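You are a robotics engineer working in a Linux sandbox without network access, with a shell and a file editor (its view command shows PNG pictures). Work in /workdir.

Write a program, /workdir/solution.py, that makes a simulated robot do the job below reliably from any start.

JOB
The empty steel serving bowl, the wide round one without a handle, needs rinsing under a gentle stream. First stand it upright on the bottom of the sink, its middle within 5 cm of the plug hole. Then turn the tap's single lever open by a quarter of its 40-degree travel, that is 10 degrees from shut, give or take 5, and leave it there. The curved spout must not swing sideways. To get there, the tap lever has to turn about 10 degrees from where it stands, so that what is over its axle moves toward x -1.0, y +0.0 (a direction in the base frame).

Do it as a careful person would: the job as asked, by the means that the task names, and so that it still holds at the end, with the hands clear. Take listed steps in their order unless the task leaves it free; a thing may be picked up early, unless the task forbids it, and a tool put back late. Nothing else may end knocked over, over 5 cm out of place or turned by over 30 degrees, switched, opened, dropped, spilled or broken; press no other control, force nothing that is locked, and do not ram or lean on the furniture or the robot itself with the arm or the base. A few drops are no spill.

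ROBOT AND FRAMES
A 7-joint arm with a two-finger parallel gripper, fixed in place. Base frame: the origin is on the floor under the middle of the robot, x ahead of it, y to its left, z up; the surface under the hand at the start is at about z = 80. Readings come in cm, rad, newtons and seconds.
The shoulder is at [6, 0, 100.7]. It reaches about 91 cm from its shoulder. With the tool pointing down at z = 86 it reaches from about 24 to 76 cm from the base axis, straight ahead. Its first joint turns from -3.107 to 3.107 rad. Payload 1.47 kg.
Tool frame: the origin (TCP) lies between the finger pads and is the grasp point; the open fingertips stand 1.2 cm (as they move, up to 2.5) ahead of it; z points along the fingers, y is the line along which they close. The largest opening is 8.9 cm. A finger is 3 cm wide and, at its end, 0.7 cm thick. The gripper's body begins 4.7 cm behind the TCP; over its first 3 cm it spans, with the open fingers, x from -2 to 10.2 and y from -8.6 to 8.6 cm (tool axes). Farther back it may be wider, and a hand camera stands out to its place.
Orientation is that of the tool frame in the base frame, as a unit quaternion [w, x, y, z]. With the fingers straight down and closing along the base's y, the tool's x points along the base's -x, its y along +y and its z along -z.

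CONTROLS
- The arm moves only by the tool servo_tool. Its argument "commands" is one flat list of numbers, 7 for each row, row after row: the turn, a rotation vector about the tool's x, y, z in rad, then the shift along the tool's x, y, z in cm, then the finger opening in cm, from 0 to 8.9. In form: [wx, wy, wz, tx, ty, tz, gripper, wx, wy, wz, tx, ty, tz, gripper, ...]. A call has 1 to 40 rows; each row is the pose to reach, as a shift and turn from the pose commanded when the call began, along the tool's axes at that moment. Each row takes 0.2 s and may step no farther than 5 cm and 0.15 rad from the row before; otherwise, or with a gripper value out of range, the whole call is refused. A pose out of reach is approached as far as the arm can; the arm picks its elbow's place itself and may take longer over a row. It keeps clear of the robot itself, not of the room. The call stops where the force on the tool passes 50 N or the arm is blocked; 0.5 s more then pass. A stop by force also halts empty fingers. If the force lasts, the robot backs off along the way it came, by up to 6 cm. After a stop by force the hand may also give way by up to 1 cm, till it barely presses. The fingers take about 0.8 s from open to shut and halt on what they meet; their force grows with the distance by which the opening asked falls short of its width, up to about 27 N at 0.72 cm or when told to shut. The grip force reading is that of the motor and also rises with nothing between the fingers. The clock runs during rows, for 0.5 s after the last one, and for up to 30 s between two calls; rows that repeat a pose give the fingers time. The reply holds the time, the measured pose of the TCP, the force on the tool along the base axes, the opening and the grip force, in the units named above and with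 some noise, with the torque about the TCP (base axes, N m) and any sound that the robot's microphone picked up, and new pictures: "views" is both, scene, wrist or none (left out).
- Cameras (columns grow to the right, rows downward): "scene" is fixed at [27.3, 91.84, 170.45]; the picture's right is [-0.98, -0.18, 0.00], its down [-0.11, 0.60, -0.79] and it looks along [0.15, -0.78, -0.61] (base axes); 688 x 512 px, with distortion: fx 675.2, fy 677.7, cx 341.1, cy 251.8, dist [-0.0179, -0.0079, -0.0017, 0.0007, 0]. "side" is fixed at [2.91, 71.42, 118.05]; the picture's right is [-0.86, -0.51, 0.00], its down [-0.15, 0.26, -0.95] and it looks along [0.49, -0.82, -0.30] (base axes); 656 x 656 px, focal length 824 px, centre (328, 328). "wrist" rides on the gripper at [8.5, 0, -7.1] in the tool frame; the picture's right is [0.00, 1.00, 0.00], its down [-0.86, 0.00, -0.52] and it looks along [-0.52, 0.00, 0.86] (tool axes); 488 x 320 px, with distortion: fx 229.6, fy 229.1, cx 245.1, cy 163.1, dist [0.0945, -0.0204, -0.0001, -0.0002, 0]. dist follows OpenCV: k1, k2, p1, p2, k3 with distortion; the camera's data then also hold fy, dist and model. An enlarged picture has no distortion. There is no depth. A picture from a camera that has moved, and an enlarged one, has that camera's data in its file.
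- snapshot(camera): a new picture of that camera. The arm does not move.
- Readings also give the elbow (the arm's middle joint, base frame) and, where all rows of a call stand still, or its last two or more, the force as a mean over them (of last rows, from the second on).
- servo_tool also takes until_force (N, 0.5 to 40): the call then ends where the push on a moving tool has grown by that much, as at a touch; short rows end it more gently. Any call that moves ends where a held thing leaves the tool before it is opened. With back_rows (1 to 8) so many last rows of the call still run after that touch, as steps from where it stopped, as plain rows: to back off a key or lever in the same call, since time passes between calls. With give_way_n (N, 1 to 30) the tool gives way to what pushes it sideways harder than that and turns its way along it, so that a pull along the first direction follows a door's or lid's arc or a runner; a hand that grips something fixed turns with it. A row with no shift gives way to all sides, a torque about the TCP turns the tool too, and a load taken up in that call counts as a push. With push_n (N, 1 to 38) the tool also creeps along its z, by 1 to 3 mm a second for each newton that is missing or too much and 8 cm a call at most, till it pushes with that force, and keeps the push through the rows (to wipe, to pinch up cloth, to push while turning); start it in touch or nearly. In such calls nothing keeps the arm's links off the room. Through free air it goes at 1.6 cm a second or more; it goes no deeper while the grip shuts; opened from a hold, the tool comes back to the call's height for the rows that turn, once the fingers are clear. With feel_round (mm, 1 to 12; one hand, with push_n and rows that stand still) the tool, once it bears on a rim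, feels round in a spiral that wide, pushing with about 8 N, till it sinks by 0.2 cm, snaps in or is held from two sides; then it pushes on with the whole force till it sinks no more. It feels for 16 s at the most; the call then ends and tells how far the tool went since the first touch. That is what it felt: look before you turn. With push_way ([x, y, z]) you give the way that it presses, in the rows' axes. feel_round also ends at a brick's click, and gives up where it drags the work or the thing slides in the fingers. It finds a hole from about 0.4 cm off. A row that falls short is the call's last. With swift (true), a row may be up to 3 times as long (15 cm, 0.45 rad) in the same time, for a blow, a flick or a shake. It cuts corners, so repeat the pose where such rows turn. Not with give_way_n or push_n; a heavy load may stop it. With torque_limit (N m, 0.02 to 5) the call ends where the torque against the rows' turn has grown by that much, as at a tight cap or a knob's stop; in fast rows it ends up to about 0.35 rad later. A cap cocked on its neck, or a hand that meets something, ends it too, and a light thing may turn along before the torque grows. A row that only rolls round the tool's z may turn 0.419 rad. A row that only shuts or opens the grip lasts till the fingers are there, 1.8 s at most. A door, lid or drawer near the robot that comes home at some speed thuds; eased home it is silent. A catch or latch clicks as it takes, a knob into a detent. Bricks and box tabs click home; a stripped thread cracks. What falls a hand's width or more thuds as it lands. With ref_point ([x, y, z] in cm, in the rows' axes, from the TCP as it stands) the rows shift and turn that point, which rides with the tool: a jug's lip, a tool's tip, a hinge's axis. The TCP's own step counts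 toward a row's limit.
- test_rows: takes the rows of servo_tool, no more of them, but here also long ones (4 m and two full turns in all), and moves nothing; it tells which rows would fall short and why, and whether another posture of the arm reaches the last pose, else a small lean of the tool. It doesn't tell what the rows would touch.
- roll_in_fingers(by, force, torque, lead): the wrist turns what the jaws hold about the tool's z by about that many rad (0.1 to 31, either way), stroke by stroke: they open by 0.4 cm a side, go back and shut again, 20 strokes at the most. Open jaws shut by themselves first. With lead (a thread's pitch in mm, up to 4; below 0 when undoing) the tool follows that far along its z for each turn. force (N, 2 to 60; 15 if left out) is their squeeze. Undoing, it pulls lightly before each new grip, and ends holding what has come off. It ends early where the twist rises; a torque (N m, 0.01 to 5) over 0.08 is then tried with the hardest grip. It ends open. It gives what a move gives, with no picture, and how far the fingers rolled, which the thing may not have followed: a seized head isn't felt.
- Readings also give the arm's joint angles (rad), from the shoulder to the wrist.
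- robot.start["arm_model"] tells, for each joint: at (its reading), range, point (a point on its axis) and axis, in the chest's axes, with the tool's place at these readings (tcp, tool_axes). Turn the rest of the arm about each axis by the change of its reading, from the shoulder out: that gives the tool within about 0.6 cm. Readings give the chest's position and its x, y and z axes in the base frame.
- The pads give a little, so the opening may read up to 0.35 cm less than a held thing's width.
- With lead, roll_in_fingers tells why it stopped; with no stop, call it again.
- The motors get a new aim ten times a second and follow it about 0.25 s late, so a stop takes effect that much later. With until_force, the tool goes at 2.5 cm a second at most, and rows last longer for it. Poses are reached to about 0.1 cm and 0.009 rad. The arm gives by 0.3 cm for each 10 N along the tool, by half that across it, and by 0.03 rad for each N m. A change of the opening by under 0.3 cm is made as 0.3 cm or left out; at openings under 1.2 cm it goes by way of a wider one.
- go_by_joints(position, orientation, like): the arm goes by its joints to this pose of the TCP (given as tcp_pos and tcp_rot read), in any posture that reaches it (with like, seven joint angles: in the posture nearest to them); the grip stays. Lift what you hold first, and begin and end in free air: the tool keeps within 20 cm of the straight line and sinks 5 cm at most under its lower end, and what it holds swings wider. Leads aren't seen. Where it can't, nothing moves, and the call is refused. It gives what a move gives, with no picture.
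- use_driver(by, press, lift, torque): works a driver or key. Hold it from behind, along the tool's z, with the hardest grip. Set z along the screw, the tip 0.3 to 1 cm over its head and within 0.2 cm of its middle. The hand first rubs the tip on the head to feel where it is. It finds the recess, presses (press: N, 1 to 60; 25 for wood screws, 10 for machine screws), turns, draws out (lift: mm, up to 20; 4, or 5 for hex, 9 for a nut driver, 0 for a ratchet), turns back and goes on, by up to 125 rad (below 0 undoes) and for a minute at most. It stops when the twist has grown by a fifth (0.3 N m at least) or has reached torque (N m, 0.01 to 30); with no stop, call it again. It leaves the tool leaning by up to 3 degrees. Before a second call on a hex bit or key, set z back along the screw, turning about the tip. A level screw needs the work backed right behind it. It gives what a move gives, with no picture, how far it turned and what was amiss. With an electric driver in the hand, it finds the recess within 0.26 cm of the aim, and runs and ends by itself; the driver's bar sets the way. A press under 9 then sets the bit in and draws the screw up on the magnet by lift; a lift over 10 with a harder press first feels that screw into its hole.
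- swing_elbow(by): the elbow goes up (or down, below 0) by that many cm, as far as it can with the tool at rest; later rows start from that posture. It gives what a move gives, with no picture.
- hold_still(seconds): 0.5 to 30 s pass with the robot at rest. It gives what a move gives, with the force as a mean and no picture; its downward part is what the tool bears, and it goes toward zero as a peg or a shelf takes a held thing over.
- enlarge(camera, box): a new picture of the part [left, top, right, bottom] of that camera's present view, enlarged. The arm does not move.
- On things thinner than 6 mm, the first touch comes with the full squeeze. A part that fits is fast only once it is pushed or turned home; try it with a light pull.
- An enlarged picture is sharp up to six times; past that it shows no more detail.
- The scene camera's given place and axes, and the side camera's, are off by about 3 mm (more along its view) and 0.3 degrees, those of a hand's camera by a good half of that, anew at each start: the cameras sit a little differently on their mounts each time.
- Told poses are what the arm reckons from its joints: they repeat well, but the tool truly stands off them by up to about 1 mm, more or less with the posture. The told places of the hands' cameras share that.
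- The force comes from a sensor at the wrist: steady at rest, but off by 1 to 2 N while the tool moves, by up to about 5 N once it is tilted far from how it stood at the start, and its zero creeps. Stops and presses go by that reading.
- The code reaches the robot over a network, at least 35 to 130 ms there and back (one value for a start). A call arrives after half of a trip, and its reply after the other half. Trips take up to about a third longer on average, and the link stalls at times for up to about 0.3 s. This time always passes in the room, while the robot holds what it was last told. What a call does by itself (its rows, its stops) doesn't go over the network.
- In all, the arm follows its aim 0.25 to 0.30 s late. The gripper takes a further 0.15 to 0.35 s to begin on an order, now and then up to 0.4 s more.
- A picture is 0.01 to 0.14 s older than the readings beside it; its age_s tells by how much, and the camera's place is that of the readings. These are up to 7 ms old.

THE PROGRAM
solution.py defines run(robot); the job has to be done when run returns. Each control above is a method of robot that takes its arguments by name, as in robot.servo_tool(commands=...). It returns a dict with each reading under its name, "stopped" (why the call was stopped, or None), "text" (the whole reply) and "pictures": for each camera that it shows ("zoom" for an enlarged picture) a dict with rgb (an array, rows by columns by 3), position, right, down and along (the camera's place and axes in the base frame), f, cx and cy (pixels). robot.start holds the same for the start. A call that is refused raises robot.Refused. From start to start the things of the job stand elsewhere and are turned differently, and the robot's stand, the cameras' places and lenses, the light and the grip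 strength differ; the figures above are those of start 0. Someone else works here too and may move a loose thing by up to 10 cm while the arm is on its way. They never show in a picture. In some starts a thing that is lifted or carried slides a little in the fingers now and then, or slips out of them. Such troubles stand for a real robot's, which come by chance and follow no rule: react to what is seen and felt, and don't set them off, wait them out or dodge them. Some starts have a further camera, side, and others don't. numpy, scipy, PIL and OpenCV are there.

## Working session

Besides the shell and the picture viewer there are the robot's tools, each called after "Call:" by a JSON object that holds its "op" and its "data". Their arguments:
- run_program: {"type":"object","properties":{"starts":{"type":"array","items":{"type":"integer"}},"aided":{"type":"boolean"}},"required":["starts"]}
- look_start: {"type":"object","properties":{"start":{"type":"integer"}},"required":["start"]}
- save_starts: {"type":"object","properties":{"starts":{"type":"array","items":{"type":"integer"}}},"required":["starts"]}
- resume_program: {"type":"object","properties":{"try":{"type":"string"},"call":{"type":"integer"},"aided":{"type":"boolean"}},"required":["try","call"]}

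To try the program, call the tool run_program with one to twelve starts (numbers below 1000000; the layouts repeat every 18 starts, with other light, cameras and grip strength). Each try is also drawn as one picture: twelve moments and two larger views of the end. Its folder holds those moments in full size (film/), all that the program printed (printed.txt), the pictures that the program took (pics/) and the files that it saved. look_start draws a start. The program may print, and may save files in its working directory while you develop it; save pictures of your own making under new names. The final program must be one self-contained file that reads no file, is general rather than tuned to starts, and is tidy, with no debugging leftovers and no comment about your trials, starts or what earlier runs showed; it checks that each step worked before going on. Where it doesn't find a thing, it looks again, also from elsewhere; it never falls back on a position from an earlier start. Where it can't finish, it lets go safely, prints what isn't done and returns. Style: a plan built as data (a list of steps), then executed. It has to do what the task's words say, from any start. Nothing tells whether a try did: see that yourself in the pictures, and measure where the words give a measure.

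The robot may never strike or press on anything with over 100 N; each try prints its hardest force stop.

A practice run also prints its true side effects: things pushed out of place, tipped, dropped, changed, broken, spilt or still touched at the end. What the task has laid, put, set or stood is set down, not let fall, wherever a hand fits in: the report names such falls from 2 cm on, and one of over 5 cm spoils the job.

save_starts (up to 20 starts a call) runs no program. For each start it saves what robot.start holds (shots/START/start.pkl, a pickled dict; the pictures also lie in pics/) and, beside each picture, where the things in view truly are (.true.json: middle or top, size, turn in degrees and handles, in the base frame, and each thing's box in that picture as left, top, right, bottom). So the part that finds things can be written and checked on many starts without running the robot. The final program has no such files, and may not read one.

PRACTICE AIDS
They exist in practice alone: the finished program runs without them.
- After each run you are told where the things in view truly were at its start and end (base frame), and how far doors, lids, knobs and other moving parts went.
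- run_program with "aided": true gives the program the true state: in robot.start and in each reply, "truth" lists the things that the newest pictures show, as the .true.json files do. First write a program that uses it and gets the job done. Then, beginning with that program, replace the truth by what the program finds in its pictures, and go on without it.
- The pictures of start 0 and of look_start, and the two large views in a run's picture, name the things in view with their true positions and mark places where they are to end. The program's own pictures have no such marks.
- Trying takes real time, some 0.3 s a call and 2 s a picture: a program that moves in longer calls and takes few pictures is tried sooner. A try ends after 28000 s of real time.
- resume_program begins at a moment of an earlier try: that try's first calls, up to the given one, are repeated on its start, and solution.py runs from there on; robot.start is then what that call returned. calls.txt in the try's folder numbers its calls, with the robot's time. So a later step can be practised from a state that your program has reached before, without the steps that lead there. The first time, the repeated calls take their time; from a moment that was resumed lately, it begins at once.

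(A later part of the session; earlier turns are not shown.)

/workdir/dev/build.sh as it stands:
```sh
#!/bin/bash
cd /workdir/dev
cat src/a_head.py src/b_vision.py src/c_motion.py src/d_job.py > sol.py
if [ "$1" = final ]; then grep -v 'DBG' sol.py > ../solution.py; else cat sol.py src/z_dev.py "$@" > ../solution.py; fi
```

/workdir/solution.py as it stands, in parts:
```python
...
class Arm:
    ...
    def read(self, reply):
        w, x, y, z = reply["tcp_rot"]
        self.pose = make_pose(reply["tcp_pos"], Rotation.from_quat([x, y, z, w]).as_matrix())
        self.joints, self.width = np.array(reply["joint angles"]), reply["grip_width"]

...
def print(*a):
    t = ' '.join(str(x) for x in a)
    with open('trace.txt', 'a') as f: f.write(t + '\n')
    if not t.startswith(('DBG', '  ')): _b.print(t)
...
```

Call:
{"op": "run_program", "data": {"starts": [108,15,8,11,4,10], "aided": true}}

```text
start 108: the program ran to its end; ended at 89 s after 65 calls; force stops 0; side effects: none; picture: runs/011_start108/film.png
truly, at the start (base frame, cm): steel serving bowl middle [42.9, -32.9, 82.7], turned 41.0 degrees; sink bowl inside top [49.3, 8.1, 63.0], turned -90.0 degrees; tap lever middle [72.8, 2.1, 87.2], turned to 0.0 degrees (shut 0.0, open 40.0); tap spout middle [65.0, 8.1, 107.2], turned to 0.0 degrees (shut 0.0, open 60.0)
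truly, at the end (base frame, cm): steel serving bowl middle [52.4, 8.5, 65.7], turned 59.0 degrees; sink bowl inside top [49.3, 8.1, 63.0], turned -90.0 degrees; tap lever middle [72.4, 2.1, 87.2], turned to 10.5 degrees (shut 0.0, open 40.0); tap spout middle [65.0, 8.1, 107.2], turned to -0.0 degrees (shut 0.0, open 60.0)
truly, parts that move: tap lever turns from 0 (shut) to 40 (open) degrees: 0 at the start, 0 to 10.5 on the way, 10.5 at the end; tap spout turns from 0 (shut) to 60 (open) degrees: 0 at the start, 0 to 0 on the way, -0 at the end
Could not reach for the bowl: it is no longer where it was seen.
FAULT at y -16.9 z 86.6
Could not carry the bowl into the sink: the bowl is not between the fingers (opening 0.0 cm).
The bowl stands upright, 0.5 cm from the plug hole.
The lever stands 11.0 degrees open.
The bowl stands upright, 0.1 cm from the plug hole.
The job is done.

start 15: the program ran to its end; ended at 91 s after 65 calls; force stops 0; side effects: none; picture: runs/011_start15/film.png
truly, at the start (base frame, cm): steel serving bowl middle [25.2, -19.0, 82.7], turned -44.0 degrees; sink bowl inside top [49.3, 18.1, 63.0], turned -90.0 degrees; tap lever middle [72.8, 12.1, 87.2], turned to 0.0 degrees (shut 0.0, open 40.0); tap spout middle [65.0, 18.1, 107.2], turned to 0.0 degrees (shut 0.0, open 60.0)
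truly, at the end (base frame, cm): steel serving bowl middle [52.1, 18.2, 65.7], turned -147.0 degrees; sink bowl inside top [49.3, 18.1, 63.0], turned -90.0 degrees; tap lever middle [72.5, 12.1, 87.2], turned to 10.1 degrees (shut 0.0, open 40.0); tap spout middle [65.0, 18.1, 107.2], turned to -0.0 degrees (shut 0.0, open 60.0)
truly, parts that move: tap lever turns from 0 (shut) to 40 (open) degrees: 0 at the start, 0 to 10.1 on the way, 10.1 at the end; tap spout turns from 0 (shut) to 60 (open) degrees: 0 at the start, 0 to 0 on the way, -0 at the end; sink unit cupboard door turns from 0 (shut) to 94 (open) degrees: 0 at the start, 0 to 0 on the way, 0 at the end; right sink unit sink cupboard door turns from 0 (shut) to 94 (open) degrees: 0 at the start, 0 to 0 on the way, 0 at the end
FAULT at y -1.6 z 76.2
Could not carry the bowl into the sink: the bowl is not between the fingers (opening 0.0 cm).
Could not reach for the bowl: it is no longer where it was seen.
The bowl stands upright, 0.5 cm from the plug hole.
The lever stands 9.5 degrees open.
The bowl stands upright, 0.7 cm from the plug hole.
The job is done.

start 8: the program ran to its end; ended at 84 s after 69 calls; force stops 0; side effects: none; picture: runs/011_start8/film.png
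truly, at the start (base frame, cm): steel serving bowl middle [22.8, -47.2, 82.7], turned 35.0 degrees; sink bowl inside top [47.7, -22.0, 63.0], turned -135.0 degrees; tap lever middle [60.1, -42.9, 87.2], turned to 0.0 degrees (shut 0.0, open 40.0); tap spout middle [58.8, -33.1, 107.2], turned to 0.0 degrees (shut 0.0, open 60.0)
truly, at the end (base frame, cm): steel serving bowl middle [49.5, -24.1, 65.7], turned 94.0 degrees; sink bowl inside top [47.7, -22.0, 63.0], turned -135.0 degrees; tap lever middle [59.9, -42.6, 87.2], turned to 9.7 degrees (shut 0.0, open 40.0); tap spout middle [58.8, -33.1, 107.2], turned to 0.0 degrees (shut 0.0, open 60.0)
truly, parts that move: tap lever turns from 0 (shut) to 40 (open) degrees: 0 at the start, 0 to 9.7 on the way, 9.7 at the end; tap spout turns from 0 (shut) to 60 (open) degrees: 0 at the start, 0 to 0 on the way, 0 at the end; right sink unit sink cupboard door turns from 0 (shut) to 94 (open) degrees: 0 at the start, 0 to 0 on the way, 0 at the end
Could not reach for the bowl: it is no longer where it was seen.
FAULT at y -15.5 z 86.6
Could not carry the bowl into the sink: the bowl is not between the fingers (opening 0.0 cm).
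The bowl stands upright, 0.2 cm from the plug hole.
The lever stands 9.5 degrees open.
The bowl stands upright, 0.3 cm from the plug hole.
The job is done.

start 11: the program ran to its end; ended at 105 s after 73 calls; force stops 0; side effects: none; picture: runs/011_start11/film.png
truly, at the start (base frame, cm): steel serving bowl middle [7.9, -43.7, 82.7], turned 107.0 degrees; sink bowl inside top [44.1, -25.6, 63.0], turned -135.0 degrees; tap lever middle [56.6, -46.4, 87.2], turned to 0.0 degrees (shut 0.0, open 40.0); tap spout middle [55.3, -36.7, 107.2], turned to 0.0 degrees (shut 0.0, open 60.0)
truly, at the end (base frame, cm): steel serving bowl middle [46.2, -28.2, 65.7], turned 56.0 degrees; sink bowl inside top [44.1, -25.6, 63.0], turned -135.0 degrees; tap lever middle [56.3, -46.2, 87.2], turned to 9.1 degrees (shut 0.0, open 40.0); tap spout middle [55.3, -36.7, 107.2], turned to 0.0 degrees (shut 0.0, open 60.0)
truly, parts that move: tap lever turns from 0 (shut) to 40 (open) degrees: 0 at the start, 0 to 9.1 on the way, 9.1 at the end; tap spout turns from 0 (shut) to 60 (open) degrees: 0 at the start, 0 to 0 on the way, 0 at the end; left sink unit sink cupboard door turns from 0 (shut) to 94 (open) degrees: 0 at the start, 0 to 0 on the way, 0 at the end; right sink unit sink cupboard door turns from 0 (shut) to 94 (open) degrees: 0 at the start, 0 to 0 on the way, 0 at the end
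FAULT at y -10.9 z 86.6
Could not carry the bowl into the sink: the bowl is not between the fingers (opening 0.0 cm).
The bowl stands upright, 0.5 cm from the plug hole.
The lever stands 11.0 degrees open.
The bowl stands upright, 0.3 cm from the plug hole.
The job is done.

start 4: the program ran to its end; ended at 91 s after 61 calls; force stops 0; side effects: none; picture: runs/011_start4/film.png
truly, at the start (base frame, cm): steel serving bowl middle [29.7, 1.6, 82.7], turned -102.0 degrees; sink bowl inside top [54.3, 38.1, 63.0], turned -90.0 degrees; tap lever middle [77.8, 32.2, 87.2], turned to 0.0 degrees (shut 0.0, open 40.0); tap spout middle [70.0, 38.1, 107.2], turned to 0.0 degrees (shut 0.0, open 60.0); tea towel middle [44.8, -25.4, 80.3], its own corners [[27.7, -14.6, 80.1], [27.9, -15.1, 80.3], [28.6, -15.0, 80.4], [29.1, -14.9, 80.6]], 26% lying open
truly, at the end (base frame, cm): steel serving bowl middle [57.2, 38.7, 65.7], turned -176.0 degrees; sink bowl inside top [54.3, 38.1, 63.0], turned -90.0 degrees; tap lever middle [77.5, 32.2, 87.2], turned to 9.4 degrees (shut 0.0, open 40.0); tap spout middle [70.0, 38.1, 107.2], turned to -0.0 degrees (shut 0.0, open 60.0)
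truly, parts that move: tap lever turns from 0 (shut) to 40 (open) degrees: 0 at the start, 0 to 9.4 on the way, 9.4 at the end; tap spout turns from 0 (shut) to 60 (open) degrees: 0 at the start, 0 to 0 on the way, -0 at the end; sink unit cupboard door turns from 0 (shut) to 94 (open) degrees: 0 at the start, 0 to 0 on the way, 0 at the end; right sink unit sink cupboard door turns from 0 (shut) to 94 (open) degrees: 0 at the start, 0 to 0 on the way, 0 at the end
FAULT at y -16.4 z 86.6
Could not carry the bowl into the sink: the bowl is not between the fingers (opening 0.0 cm).
The bowl stands upright, 0.7 cm from the plug hole.
The lever stands 9.5 degrees open.
The bowl stands upright, 0.1 cm from the plug hole.
The job is done.

start 10: the program ran to its end; ended at 74 s after 60 calls; force stops 0; side effects: serving bowl tipped; serving bowl was dropped, not set down; picture: runs/011_start10/film.png
truly, at the start (base frame, cm): steel serving bowl middle [70.1, -32.4, 82.7], turned 29.0 degrees; sink bowl inside top [54.3, 8.1, 63.0], turned -90.0 degrees; tap lever middle [77.8, 2.1, 87.2], turned to 0.0 degrees (shut 0.0, open 40.0); tap spout middle [70.0, 8.1, 107.2], turned to 0.0 degrees (shut 0.0, open 60.0)
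truly, at the end (base frame, cm): steel serving bowl middle [59.9, -6.9, 68.3], turned 99.0 degrees; sink bowl inside top [54.3, 8.1, 63.0], turned -90.0 degrees; tap lever middle [77.8, 2.1, 87.2], turned to 0.0 degrees (shut 0.0, open 40.0); tap spout middle [70.0, 8.1, 107.2], turned to 0.0 degrees (shut 0.0, open 60.0); steel tumbler middle [30.5, 54.0, 84.7], turned -90.0 degrees; steel tumbler middle [43.0, 55.0, 84.7], turned -90.0 degrees
truly, parts that move: tap lever turns from 0 (shut) to 40 (open) degrees: 0 at the start, 0 to 0 on the way, 0 at the end; tap spout turns from 0 (shut) to 60 (open) degrees: 0 at the start, 0 to 0 on the way, 0 at the end
FAULT at y -7.1 z 86.6
Could not carry the bowl into the sink: the bowl is not between the fingers (opening 0.0 cm).
Could not find the bowl: no upright bowl is in view.
Could not find the bowl: no upright bowl is in view.
Not done: find the bowl; reach for the bowl; grasp the bowl; carry the bowl into the sink; set the bowl down; check the bowl's place; go to the lever; find the lever; turn the lever; measure the lever's angle; accept the lever's angle; clear the hand; check the bowl's place again.
```

```bash
cd /workdir/dev && for d in ../runs/011_*; do echo $d; grep -E 'DBG see' $d/trace.txt | python3 -c "
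import sys,re,numpy as np
print('   ',' '.join('%s/%.1f/%+.1f'%(m[0],np.hypot(*np.array(m[1].split(),float)[:2]),float(m[1].split()[2])) for m in re.findall(r'see (\S+) \[.*?\] \[(.*?)\]',sys.stdin.read())))"; done; ./build.sh final; cd ..; awk 'length>100{print FILENAME":"FNR": "length}' solution.py; grep -c "DBG\|FAULT\|truth" solution.py; python3 -c "import ast;ast.parse(open('solution.py').read())"; md5sum solution.py
```

```text
../runs/011_start10
    0.9/0.3/+0.1 0.8/0.1/+0.0 0.53/0.6/-0.6
../runs/011_start108
    0.88/0.2/+0.1 0.36/2.9/+0.9 0.88/0.3/+0.1 0.8/0.1/+0.0 0.54/0.2/+0.0 0.62/0.2/-0.2 0.51/0.2/-0.1 0.38/0.2/-0.2 0.7/0.5/-1.1 0.66/0.1/+0.2
../runs/011_start11
    0.92/0.6/+0.1 0.81/0.0/+0.1 0.48/0.4/-0.4 0.82/0.2/+0.0 0.64/0.1/+0.0 0.38/0.3/+0.1 0.66/0.5/-0.7 0.73/0.3/-0.1
../runs/011_start15
    0.76/0.2/+0.2 0.67/0.1/+0.2 0.47/0.0/+0.0 0.65/0.2/-0.2 0.15/3.3/-0.2 0.82/0.5/+0.4 0.73/0.1/+0.4 0.37/0.3/-0.1 0.83/0.5/+0.4 0.77/0.7/-1.1
../runs/011_start4
    0.86/0.6/+0.4 0.71/0.1/+0.4 0.44/0.7/-0.9 0.78/0.3/+0.3 0.68/0.1/+0.2 0.27/5.9/-1.4 0.67/0.1/+0.3 0.74/0.7/+0.2 0.79/0.1/+0.6
../runs/011_start8
    0.77/0.6/-0.9 0.37/2.5/+0.6 0.85/0.1/+0.0 0.69/0.6/-0.2 0.64/1.0/-0.7 0.77/0.5/-0.1 0.73/0.1/-0.1 0.55/0.9/-0.8 0.82/0.2/-0.0 0.7/0.3/-0.2
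0
75dd625ca802985ed165cc490131f45f  solution.py
```

Call:
{"op": "run_program", "data": {"starts": [200,201,202,203,204,205,206,207,208,209,210,211]}}

```text
start 200: the program ran to its end; ended at 60 s after 38 calls; force stops 0; side effects: none; picture: runs/012_start200/film.png
truly, at the start (base frame, cm): steel serving bowl middle [30.7, -15.9, 82.7], turned 44.0 degrees; sink bowl inside top [54.3, 18.1, 63.0], turned -90.0 degrees; tap lever middle [77.8, 12.1, 87.2], turned to 0.0 degrees (shut 0.0, open 40.0); tap spout middle [70.0, 18.1, 107.2], turned to 0.0 degrees (shut 0.0, open 60.0)
truly, at the end (base frame, cm): steel serving bowl middle [56.9, 17.9, 65.7], turned -16.0 degrees; sink bowl inside top [54.3, 18.1, 63.0], turned -90.0 degrees; tap lever middle [77.5, 12.1, 87.2], turned to 9.9 degrees (shut 0.0, open 40.0); tap spout middle [70.0, 18.1, 107.2], turned to 0.0 degrees (shut 0.0, open 60.0)
truly, parts that move: tap lever turns from 0 (shut) to 40 (open) degrees: 0 at the start, 0 to 9.9 on the way, 9.9 at the end; tap spout turns from 0 (shut) to 60 (open) degrees: 0 at the start, 0 to 0 on the way, 0 at the end; sink unit cupboard door turns from 0 (shut) to 94 (open) degrees: 0 at the start, 0 to 0 on the way, 0 at the end; right sink unit sink cupboard door turns from 0 (shut) to 94 (open) degrees: 0 at the start, 0 to 0 on the way, 0 at the end
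The bowl stands upright, 0.2 cm from the plug hole.
The lever stands 10.0 degrees open.
The bowl stands upright, 0.6 cm from the plug hole.
The job is done.

start 201: the program ran to its end; ended at 58 s after 37 calls; force stops 0; side effects: none; picture: runs/012_start201/film.png
truly, at the start (base frame, cm): steel serving bowl middle [19.2, -53.0, 82.7], turned -33.0 degrees; sink bowl inside top [47.7, -29.1, 63.0], turned -135.0 degrees; tap lever middle [60.1, -49.9, 87.2], turned to 0.0 degrees (shut 0.0, open 40.0); tap spout middle [58.8, -40.2, 107.2], turned to 0.0 degrees (shut 0.0, open 60.0)
truly, at the end (base frame, cm): steel serving bowl middle [49.0, -31.4, 65.7], turned 25.0 degrees; sink bowl inside top [47.7, -29.1, 63.0], turned -135.0 degrees; tap lever middle [59.8, -49.7, 87.2], turned to 10.2 degrees (shut 0.0, open 40.0); tap spout middle [58.8, -40.2, 107.2], turned to -0.0 degrees (shut 0.0, open 60.0)
truly, parts that move: tap lever turns from 0 (shut) to 40 (open) degrees: 0 at the start, 0 to 10.2 on the way, 10.2 at the end; tap spout turns from 0 (shut) to 60 (open) degrees: 0 at the start, 0 to 0 on the way, -0 at the end
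The bowl stands upright, 0.3 cm from the plug hole.
The lever stands 9.5 degrees open.
The bowl stands upright, 0.7 cm from the plug hole.
The job is done.

start 202: the program ran to its end; ended at 56 s after 37 calls; force stops 0; side effects: none; picture: runs/012_start202/film.png
truly, at the start (base frame, cm): steel serving bowl middle [29.7, 1.6, 82.7], turned -102.0 degrees; sink bowl inside top [54.3, 38.1, 63.0], turned -90.0 degrees; tap lever middle [77.8, 32.1, 87.2], turned to 0.0 degrees (shut 0.0, open 40.0); tap spout middle [70.0, 38.1, 107.2], turned to 0.0 degrees (shut 0.0, open 60.0)
truly, at the end (base frame, cm): steel serving bowl middle [57.2, 37.7, 65.7], turned 136.0 degrees; sink bowl inside top [54.3, 38.1, 63.0], turned -90.0 degrees; tap lever middle [77.5, 32.1, 87.2], turned to 9.3 degrees (shut 0.0, open 40.0); tap spout middle [70.0, 38.1, 107.2], turned to -0.0 degrees (shut 0.0, open 60.0)
truly, parts that move: tap lever turns from 0 (shut) to 40 (open) degrees: 0 at the start, 0 to 9.3 on the way, 9.3 at the end; tap spout turns from 0 (shut) to 60 (open) degrees: 0 at the start, 0 to 0 on the way, -0 at the end; sink unit cupboard door turns from 0 (shut) to 94 (open) degrees: 0 at the start, 0 to 0 on the way, 0 at the end; right sink unit sink cupboard door turns from 0 (shut) to 94 (open) degrees: 0 at the start, 0 to 0 on the way, 0 at the end; left sink unit sink cupboard door turns from 0 (shut) to 94 (open) degrees: 0 at the start, 0 to 0 on the way, 0 at the end
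The bowl stands upright, 0.2 cm from the plug hole.
The lever stands 9.5 degrees open.
The bowl stands upright, 0.2 cm from the plug hole.
The job is done.

start 203: the program ran to its end; ended at 68 s after 47 calls; force stops 0; side effects: none; picture: runs/012_start203/film.png
truly, at the start (base frame, cm): steel serving bowl middle [32.1, -25.7, 82.7], turned -58.0 degrees; sink bowl inside top [49.3, 8.1, 63.0], turned -90.0 degrees; tap lever middle [72.8, 2.1, 87.2], turned to 0.0 degrees (shut 0.0, open 40.0); tap spout middle [65.0, 8.1, 107.2], turned to 0.0 degrees (shut 0.0, open 60.0)
truly, at the end (base frame, cm): steel serving bowl middle [52.0, 7.6, 65.7], turned -60.0 degrees; sink bowl inside top [49.3, 8.1, 63.0], turned -90.0 degrees; tap lever middle [72.5, 2.1, 87.2], turned to 9.2 degrees (shut 0.0, open 40.0); tap spout middle [65.0, 8.1, 107.2], turned to -0.0 degrees (shut 0.0, open 60.0)
truly, parts that move: tap lever turns from 0 (shut) to 40 (open) degrees: 0 at the start, 0 to 9.2 on the way, 9.2 at the end; tap spout turns from 0 (shut) to 60 (open) degrees: 0 at the start, 0 to 0 on the way, -0 at the end
Could not reach for the bowl: it is no longer where it was seen.
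The bowl stands upright, 0.2 cm from the plug hole.
The lever stands 9.0 degrees open.
The bowl stands upright, 0.5 cm from the plug hole.
The job is done.

start 204: the program ran to its end; ended at 62 s after 38 calls; force stops 0; side effects: none; picture: runs/012_start204/film.png
truly, at the start (base frame, cm): steel serving bowl middle [28.8, -25.7, 82.7], turned 161.0 degrees; sink bowl inside top [49.3, 8.1, 63.0], turned -90.0 degrees; tap lever middle [72.8, 2.1, 87.2], turned to 0.0 degrees (shut 0.0, open 40.0); tap spout middle [65.0, 8.1, 107.2], turned to 0.0 degrees (shut 0.0, open 60.0); tea towel middle [39.8, -55.5, 80.3], its own corners [[22.7, -44.6, 80.1], [22.9, -45.1, 80.3], [23.6, -45.0, 80.4], [24.0, -44.9, 80.6]], 26% lying open
truly, at the end (base frame, cm): steel serving bowl middle [51.8, 7.3, 65.7], turned 161.0 degrees; sink bowl inside top [49.3, 8.1, 63.0], turned -90.0 degrees; tap lever middle [72.5, 2.1, 87.2], turned to 9.4 degrees (shut 0.0, open 40.0); tap spout middle [65.0, 8.1, 107.2], turned to -0.0 degrees (shut 0.0, open 60.0)
truly, parts that move: tap lever turns from 0 (shut) to 40 (open) degrees: 0 at the start, 0 to 9.4 on the way, 9.4 at the end; tap spout turns from 0 (shut) to 60 (open) degrees: 0 at the start, 0 to 0 on the way, -0 at the end; sink unit cupboard door turns from 0 (shut) to 94 (open) degrees: 0 at the start, 0 to 0 on the way, 0 at the end; right sink unit sink cupboard door turns from 0 (shut) to 94 (open) degrees: 0 at the start, 0 to 0 on the way, 0 at the end; left sink unit sink cupboard door turns from 0 (shut) to 94 (open) degrees: 0 at the start, 0 to 0 on the way, 0 at the end
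The bowl stands upright, 0.4 cm from the plug hole.
The lever stands 9.5 degrees open.
The bowl stands upright, 0.5 cm from the plug hole.
The job is done.

start 205: the program ran to its end; ended at 56 s after 37 calls; force stops 0; side effects: none; picture: runs/012_start205/film.png
truly, at the start (base frame, cm): steel serving bowl middle [1.7, -44.1, 82.7], turned 166.0 degrees; sink bowl inside top [40.6, -29.1, 63.0], turned -135.0 degrees; tap lever middle [53.0, -49.9, 87.2], turned to 0.0 degrees (shut 0.0, open 40.0); tap spout middle [51.7, -40.2, 107.2], turned to 0.0 degrees (shut 0.0, open 60.0)
truly, at the end (base frame, cm): steel serving bowl middle [42.3, -31.3, 65.7], turned -168.0 degrees; sink bowl inside top [40.6, -29.1, 63.0], turned -135.0 degrees; tap lever middle [52.8, -49.7, 87.2], turned to 10.1 degrees (shut 0.0, open 40.0); tap spout middle [51.7, -40.2, 107.2], turned to 0.0 degrees (shut 0.0, open 60.0)
truly, parts that move: tap lever turns from 0 (shut) to 40 (open) degrees: 0 at the start, 0 to 10.1 on the way, 10.1 at the end; tap spout turns from 0 (shut) to 60 (open) degrees: 0 at the start, 0 to 0 on the way, 0 at the end
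The bowl stands upright, 0.4 cm from the plug hole.
The lever stands 10.5 degrees open.
The bowl stands upright, 0.4 cm from the plug hole.
The job is done.

start 206: the program ran to its end; ended at 53 s after 37 calls; force stops 0; side effects: none; picture: runs/012_start206/film.png
truly, at the start (base frame, cm): steel serving bowl middle [22.8, -47.2, 82.7], turned 35.0 degrees; sink bowl inside top [47.7, -22.0, 63.0], turned -135.0 degrees; tap lever middle [60.1, -42.9, 87.2], turned to 0.0 degrees (shut 0.0, open 40.0); tap spout middle [58.8, -33.1, 107.2], turned to 0.0 degrees (shut 0.0, open 60.0)
truly, at the end (base frame, cm): steel serving bowl middle [50.1, -24.5, 65.7], turned 95.0 degrees; sink bowl inside top [47.7, -22.0, 63.0], turned -135.0 degrees; tap lever middle [59.9, -42.6, 87.2], turned to 9.5 degrees (shut 0.0, open 40.0); tap spout middle [58.8, -33.1, 107.2], turned to -0.0 degrees (shut 0.0, open 60.0)
truly, parts that move: tap lever turns from 0 (shut) to 40 (open) degrees: 0 at the start, 0 to 9.5 on the way, 9.5 at the end; tap spout turns from 0 (shut) to 60 (open) degrees: 0 at the start, 0 to 0 on the way, -0 at the end; right sink unit sink cupboard door turns from 0 (shut) to 94 (open) degrees: 0 at the start, 0 to 0 on the way, 0 at the end
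The bowl stands upright, 0.2 cm from the plug hole.
The lever stands 8.0 degrees open.
The bowl stands upright, 0.2 cm from the plug hole.
The job is done.

start 207: the program ran to its end; ended at 62 s after 38 calls; force stops 0; side effects: none; picture: runs/012_start207/film.png
truly, at the start (base frame, cm): steel serving bowl middle [36.5, -19.8, 82.7], turned 122.0 degrees; sink bowl inside top [49.3, 18.1, 63.0], turned -90.0 degrees; tap lever middle [72.8, 12.1, 87.2], turned to 0.0 degrees (shut 0.0, open 40.0); tap spout middle [65.0, 18.1, 107.2], turned to 0.0 degrees (shut 0.0, open 60.0)
truly, at the end (base frame, cm): steel serving bowl middle [52.2, 17.9, 65.7], turned 92.0 degrees; sink bowl inside top [49.3, 18.1, 63.0], turned -90.0 degrees; tap lever middle [72.5, 12.1, 87.2], turned to 10.1 degrees (shut 0.0, open 40.0); tap spout middle [65.0, 18.1, 107.2], turned to -0.0 degrees (shut 0.0, open 60.0)
truly, parts that move: tap lever turns from 0 (shut) to 40 (open) degrees: 0 at the start, 0 to 10.1 on the way, 10.1 at the end; tap spout turns from 0 (shut) to 60 (open) degrees: 0 at the start, 0 to 0 on the way, -0 at the end; sink unit cupboard door turns from 0 (shut) to 94 (open) degrees: 0 at the start, 0 to 0 on the way, 0 at the end; right sink unit sink cupboard door turns from 0 (shut) to 94 (open) degrees: 0 at the start, 0 to 0 on the way, 0 at the end; left sink unit sink cupboard door turns from 0 (shut) to 94 (open) degrees: 0 at the start, 0 to 0 on the way, 0 at the end
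The bowl stands upright, 0.2 cm from the plug hole.
The lever stands 9.5 degrees open.
The bowl stands upright, 0.2 cm from the plug hole.
The job is done.

start 208: the program ran to its end; ended at 55 s after 37 calls; force stops 0; side effects: none; picture: runs/012_start208/film.png
truly, at the start (base frame, cm): steel serving bowl middle [70.1, -32.4, 82.7], turned 29.0 degrees; sink bowl inside top [54.3, 8.1, 63.0], turned -90.0 degrees; tap lever middle [77.8, 2.1, 87.2], turned to 0.0 degrees (shut 0.0, open 40.0); tap spout middle [70.0, 8.1, 107.2], turned to 0.0 degrees (shut 0.0, open 60.0)
truly, at the end (base frame, cm): steel serving bowl middle [57.3, 7.9, 65.7], turned 88.0 degrees; sink bowl inside top [54.3, 8.1, 63.0], turned -90.0 degrees; tap lever middle [77.5, 2.1, 87.2], turned to 9.5 degrees (shut 0.0, open 40.0); tap spout middle [70.0, 8.1, 107.2], turned to 0.0 degrees (shut 0.0, open 60.0)
truly, parts that move: tap lever turns from 0 (shut) to 40 (open) degrees: 0 at the start, 0 to 9.5 on the way, 9.5 at the end; tap spout turns from 0 (shut) to 60 (open) degrees: 0 at the start, 0 to 0 on the way, 0 at the end; right sink unit sink cupboard door turns from 0 (shut) to 94 (open) degrees: 0 at the start, 0 to 0 on the way, 0 at the end; left sink unit sink cupboard door turns from 0 (shut) to 94 (open) degrees: 0 at the start, 0 to 0 on the way, 0 at the end
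The bowl stands upright, 0.3 cm from the plug hole.
The lever stands 10.0 degrees open.
The bowl stands upright, 0.7 cm from the plug hole.
The job is done.

start 209: the program ran to its end; ended at 57 s after 37 calls; force stops 0; side effects: none; picture: runs/012_start209/film.png
truly, at the start (base frame, cm): steel serving bowl middle [7.9, -43.7, 82.7], turned 107.0 degrees; sink bowl inside top [44.1, -25.6, 63.0], turned -135.0 degrees; tap lever middle [56.6, -46.4, 87.2], turned to 0.0 degrees (shut 0.0, open 40.0); tap spout middle [55.3, -36.7, 107.2], turned to 0.0 degrees (shut 0.0, open 60.0); tea towel middle [-7.5, -63.8, 80.3], its own corners [[-11.9, -44.1, 80.1], [-12.1, -44.6, 80.3], [-11.6, -44.9, 80.4], [-11.2, -45.3, 80.6]], 26% lying open
truly, at the end (base frame, cm): steel serving bowl middle [46.3, -27.8, 65.7], turned 138.0 degrees; sink bowl inside top [44.1, -25.6, 63.0], turned -135.0 degrees; tap lever middle [56.3, -46.2, 87.2], turned to 9.3 degrees (shut 0.0, open 40.0); tap spout middle [55.3, -36.7, 107.2], turned to 0.0 degrees (shut 0.0, open 60.0)
truly, parts that move: tap lever turns from 0 (shut) to 40 (open) degrees: 0 at the start, 0 to 9.3 on the way, 9.3 at the end; tap spout turns from 0 (shut) to 60 (open) degrees: 0 at the start, 0 to 0 on the way, 0 at the end; sink unit cupboard door turns from 0 (shut) to 94 (open) degrees: 0 at the start, 0 to 0 on the way, 0 at the end; right sink unit sink cupboard door turns from 0 (shut) to 94 (open) degrees: 0 at the start, 0 to 0 on the way, 0 at the end; left sink unit sink cupboard door turns from 0 (shut) to 94 (open) degrees: 0 at the start, 0 to 0 on the way, 0 at the end
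The bowl stands upright, 0.0 cm from the plug hole.
The lever stands 9.0 degrees open.
The bowl stands upright, 0.1 cm from the plug hole.
The job is done.

start 210: the program ran to its end; ended at 59 s after 38 calls; force stops 0; side effects: none; picture: runs/012_start210/film.png
truly, at the start (base frame, cm): steel serving bowl middle [34.1, -23.4, 82.7], turned -143.0 degrees; sink bowl inside top [49.3, 18.1, 63.0], turned -90.0 degrees; tap lever middle [72.8, 12.1, 87.2], turned to 0.0 degrees (shut 0.0, open 40.0); tap spout middle [65.0, 18.1, 107.2], turned to 0.0 degrees (shut 0.0, open 60.0)
truly, at the end (base frame, cm): steel serving bowl middle [51.9, 17.9, 65.7], turned 155.0 degrees; sink bowl inside top [49.3, 18.1, 63.0], turned -90.0 degrees; tap lever middle [72.5, 12.1, 87.1], turned to 10.5 degrees (shut 0.0, open 40.0); tap spout middle [65.0, 18.1, 107.2], turned to -0.0 degrees (shut 0.0, open 60.0)
truly, parts that move: tap lever turns from 0 (shut) to 40 (open) degrees: 0 at the start, 0 to 10.5 on the way, 10.5 at the end; tap spout turns from 0 (shut) to 60 (open) degrees: 0 at the start, 0 to 0 on the way, -0 at the end; sink unit cupboard door turns from 0 (shut) to 94 (open) degrees: 0 at the start, 0 to 0 on the way, 0 at the end
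The bowl stands upright, 0.4 cm from the plug hole.
The lever stands 10.0 degrees open.
The bowl stands upright, 0.4 cm from the plug hole.
The job is done.

start 211: the program ran to its end; ended at 64 s after 38 calls; force stops 0; side effects: none; picture: runs/012_start211/film.png
truly, at the start (base frame, cm): steel serving bowl middle [49.8, -23.6, 82.7], turned -139.0 degrees; sink bowl inside top [49.3, 13.1, 63.0], turned -90.0 degrees; tap lever middle [72.8, 7.1, 87.2], turned to 0.0 degrees (shut 0.0, open 40.0); tap spout middle [65.0, 13.1, 107.2], turned to 0.0 degrees (shut 0.0, open 60.0); plug middle [72.2, 32.1, 81.6], turned -90.0 degrees
truly, at the end (base frame, cm): steel serving bowl middle [52.1, 12.5, 65.7], turned -139.0 degrees; sink bowl inside top [49.3, 13.1, 63.0], turned -90.0 degrees; tap lever middle [72.5, 7.1, 87.2], turned to 9.4 degrees (shut 0.0, open 40.0); tap spout middle [65.0, 13.1, 107.2], turned to 0.0 degrees (shut 0.0, open 60.0)
truly, parts that move: tap lever turns from 0 (shut) to 40 (open) degrees: 0 at the start, 0 to 9.4 on the way, 9.4 at the end; tap spout turns from 0 (shut) to 60 (open) degrees: 0 at the start, 0 to 0 on the way, 0 at the end; right sink unit sink cupboard door turns from 0 (shut) to 94 (open) degrees: 0 at the start, 0 to 0 on the way, 0 at the end; left sink unit sink cupboard door turns from 0 (shut) to 94 (open) degrees: 0 at the start, 0 to 0 on the way, 0 at the end
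The bowl stands upright, 0.4 cm from the plug hole.
The lever stands 10.0 degrees open.
The bowl stands upright, 0.4 cm from the plug hole.
The job is done.
```

```bash
cd /workdir; md5sum solution.py; wc -l solution.py; grep -n -i -E "truth|DBG|spy|open\(|pickle|imwrite" solution.py; ls runs | tail -15
```

```text
75dd625ca802985ed165cc490131f45f  solution.py
883 solution.py
011_start15
011_start4
011_start8
012_start200
012_start201
012_start202
012_start203
012_start204
012_start205
012_start206
012_start207
012_start208
012_start209
012_start210
012_start211
```

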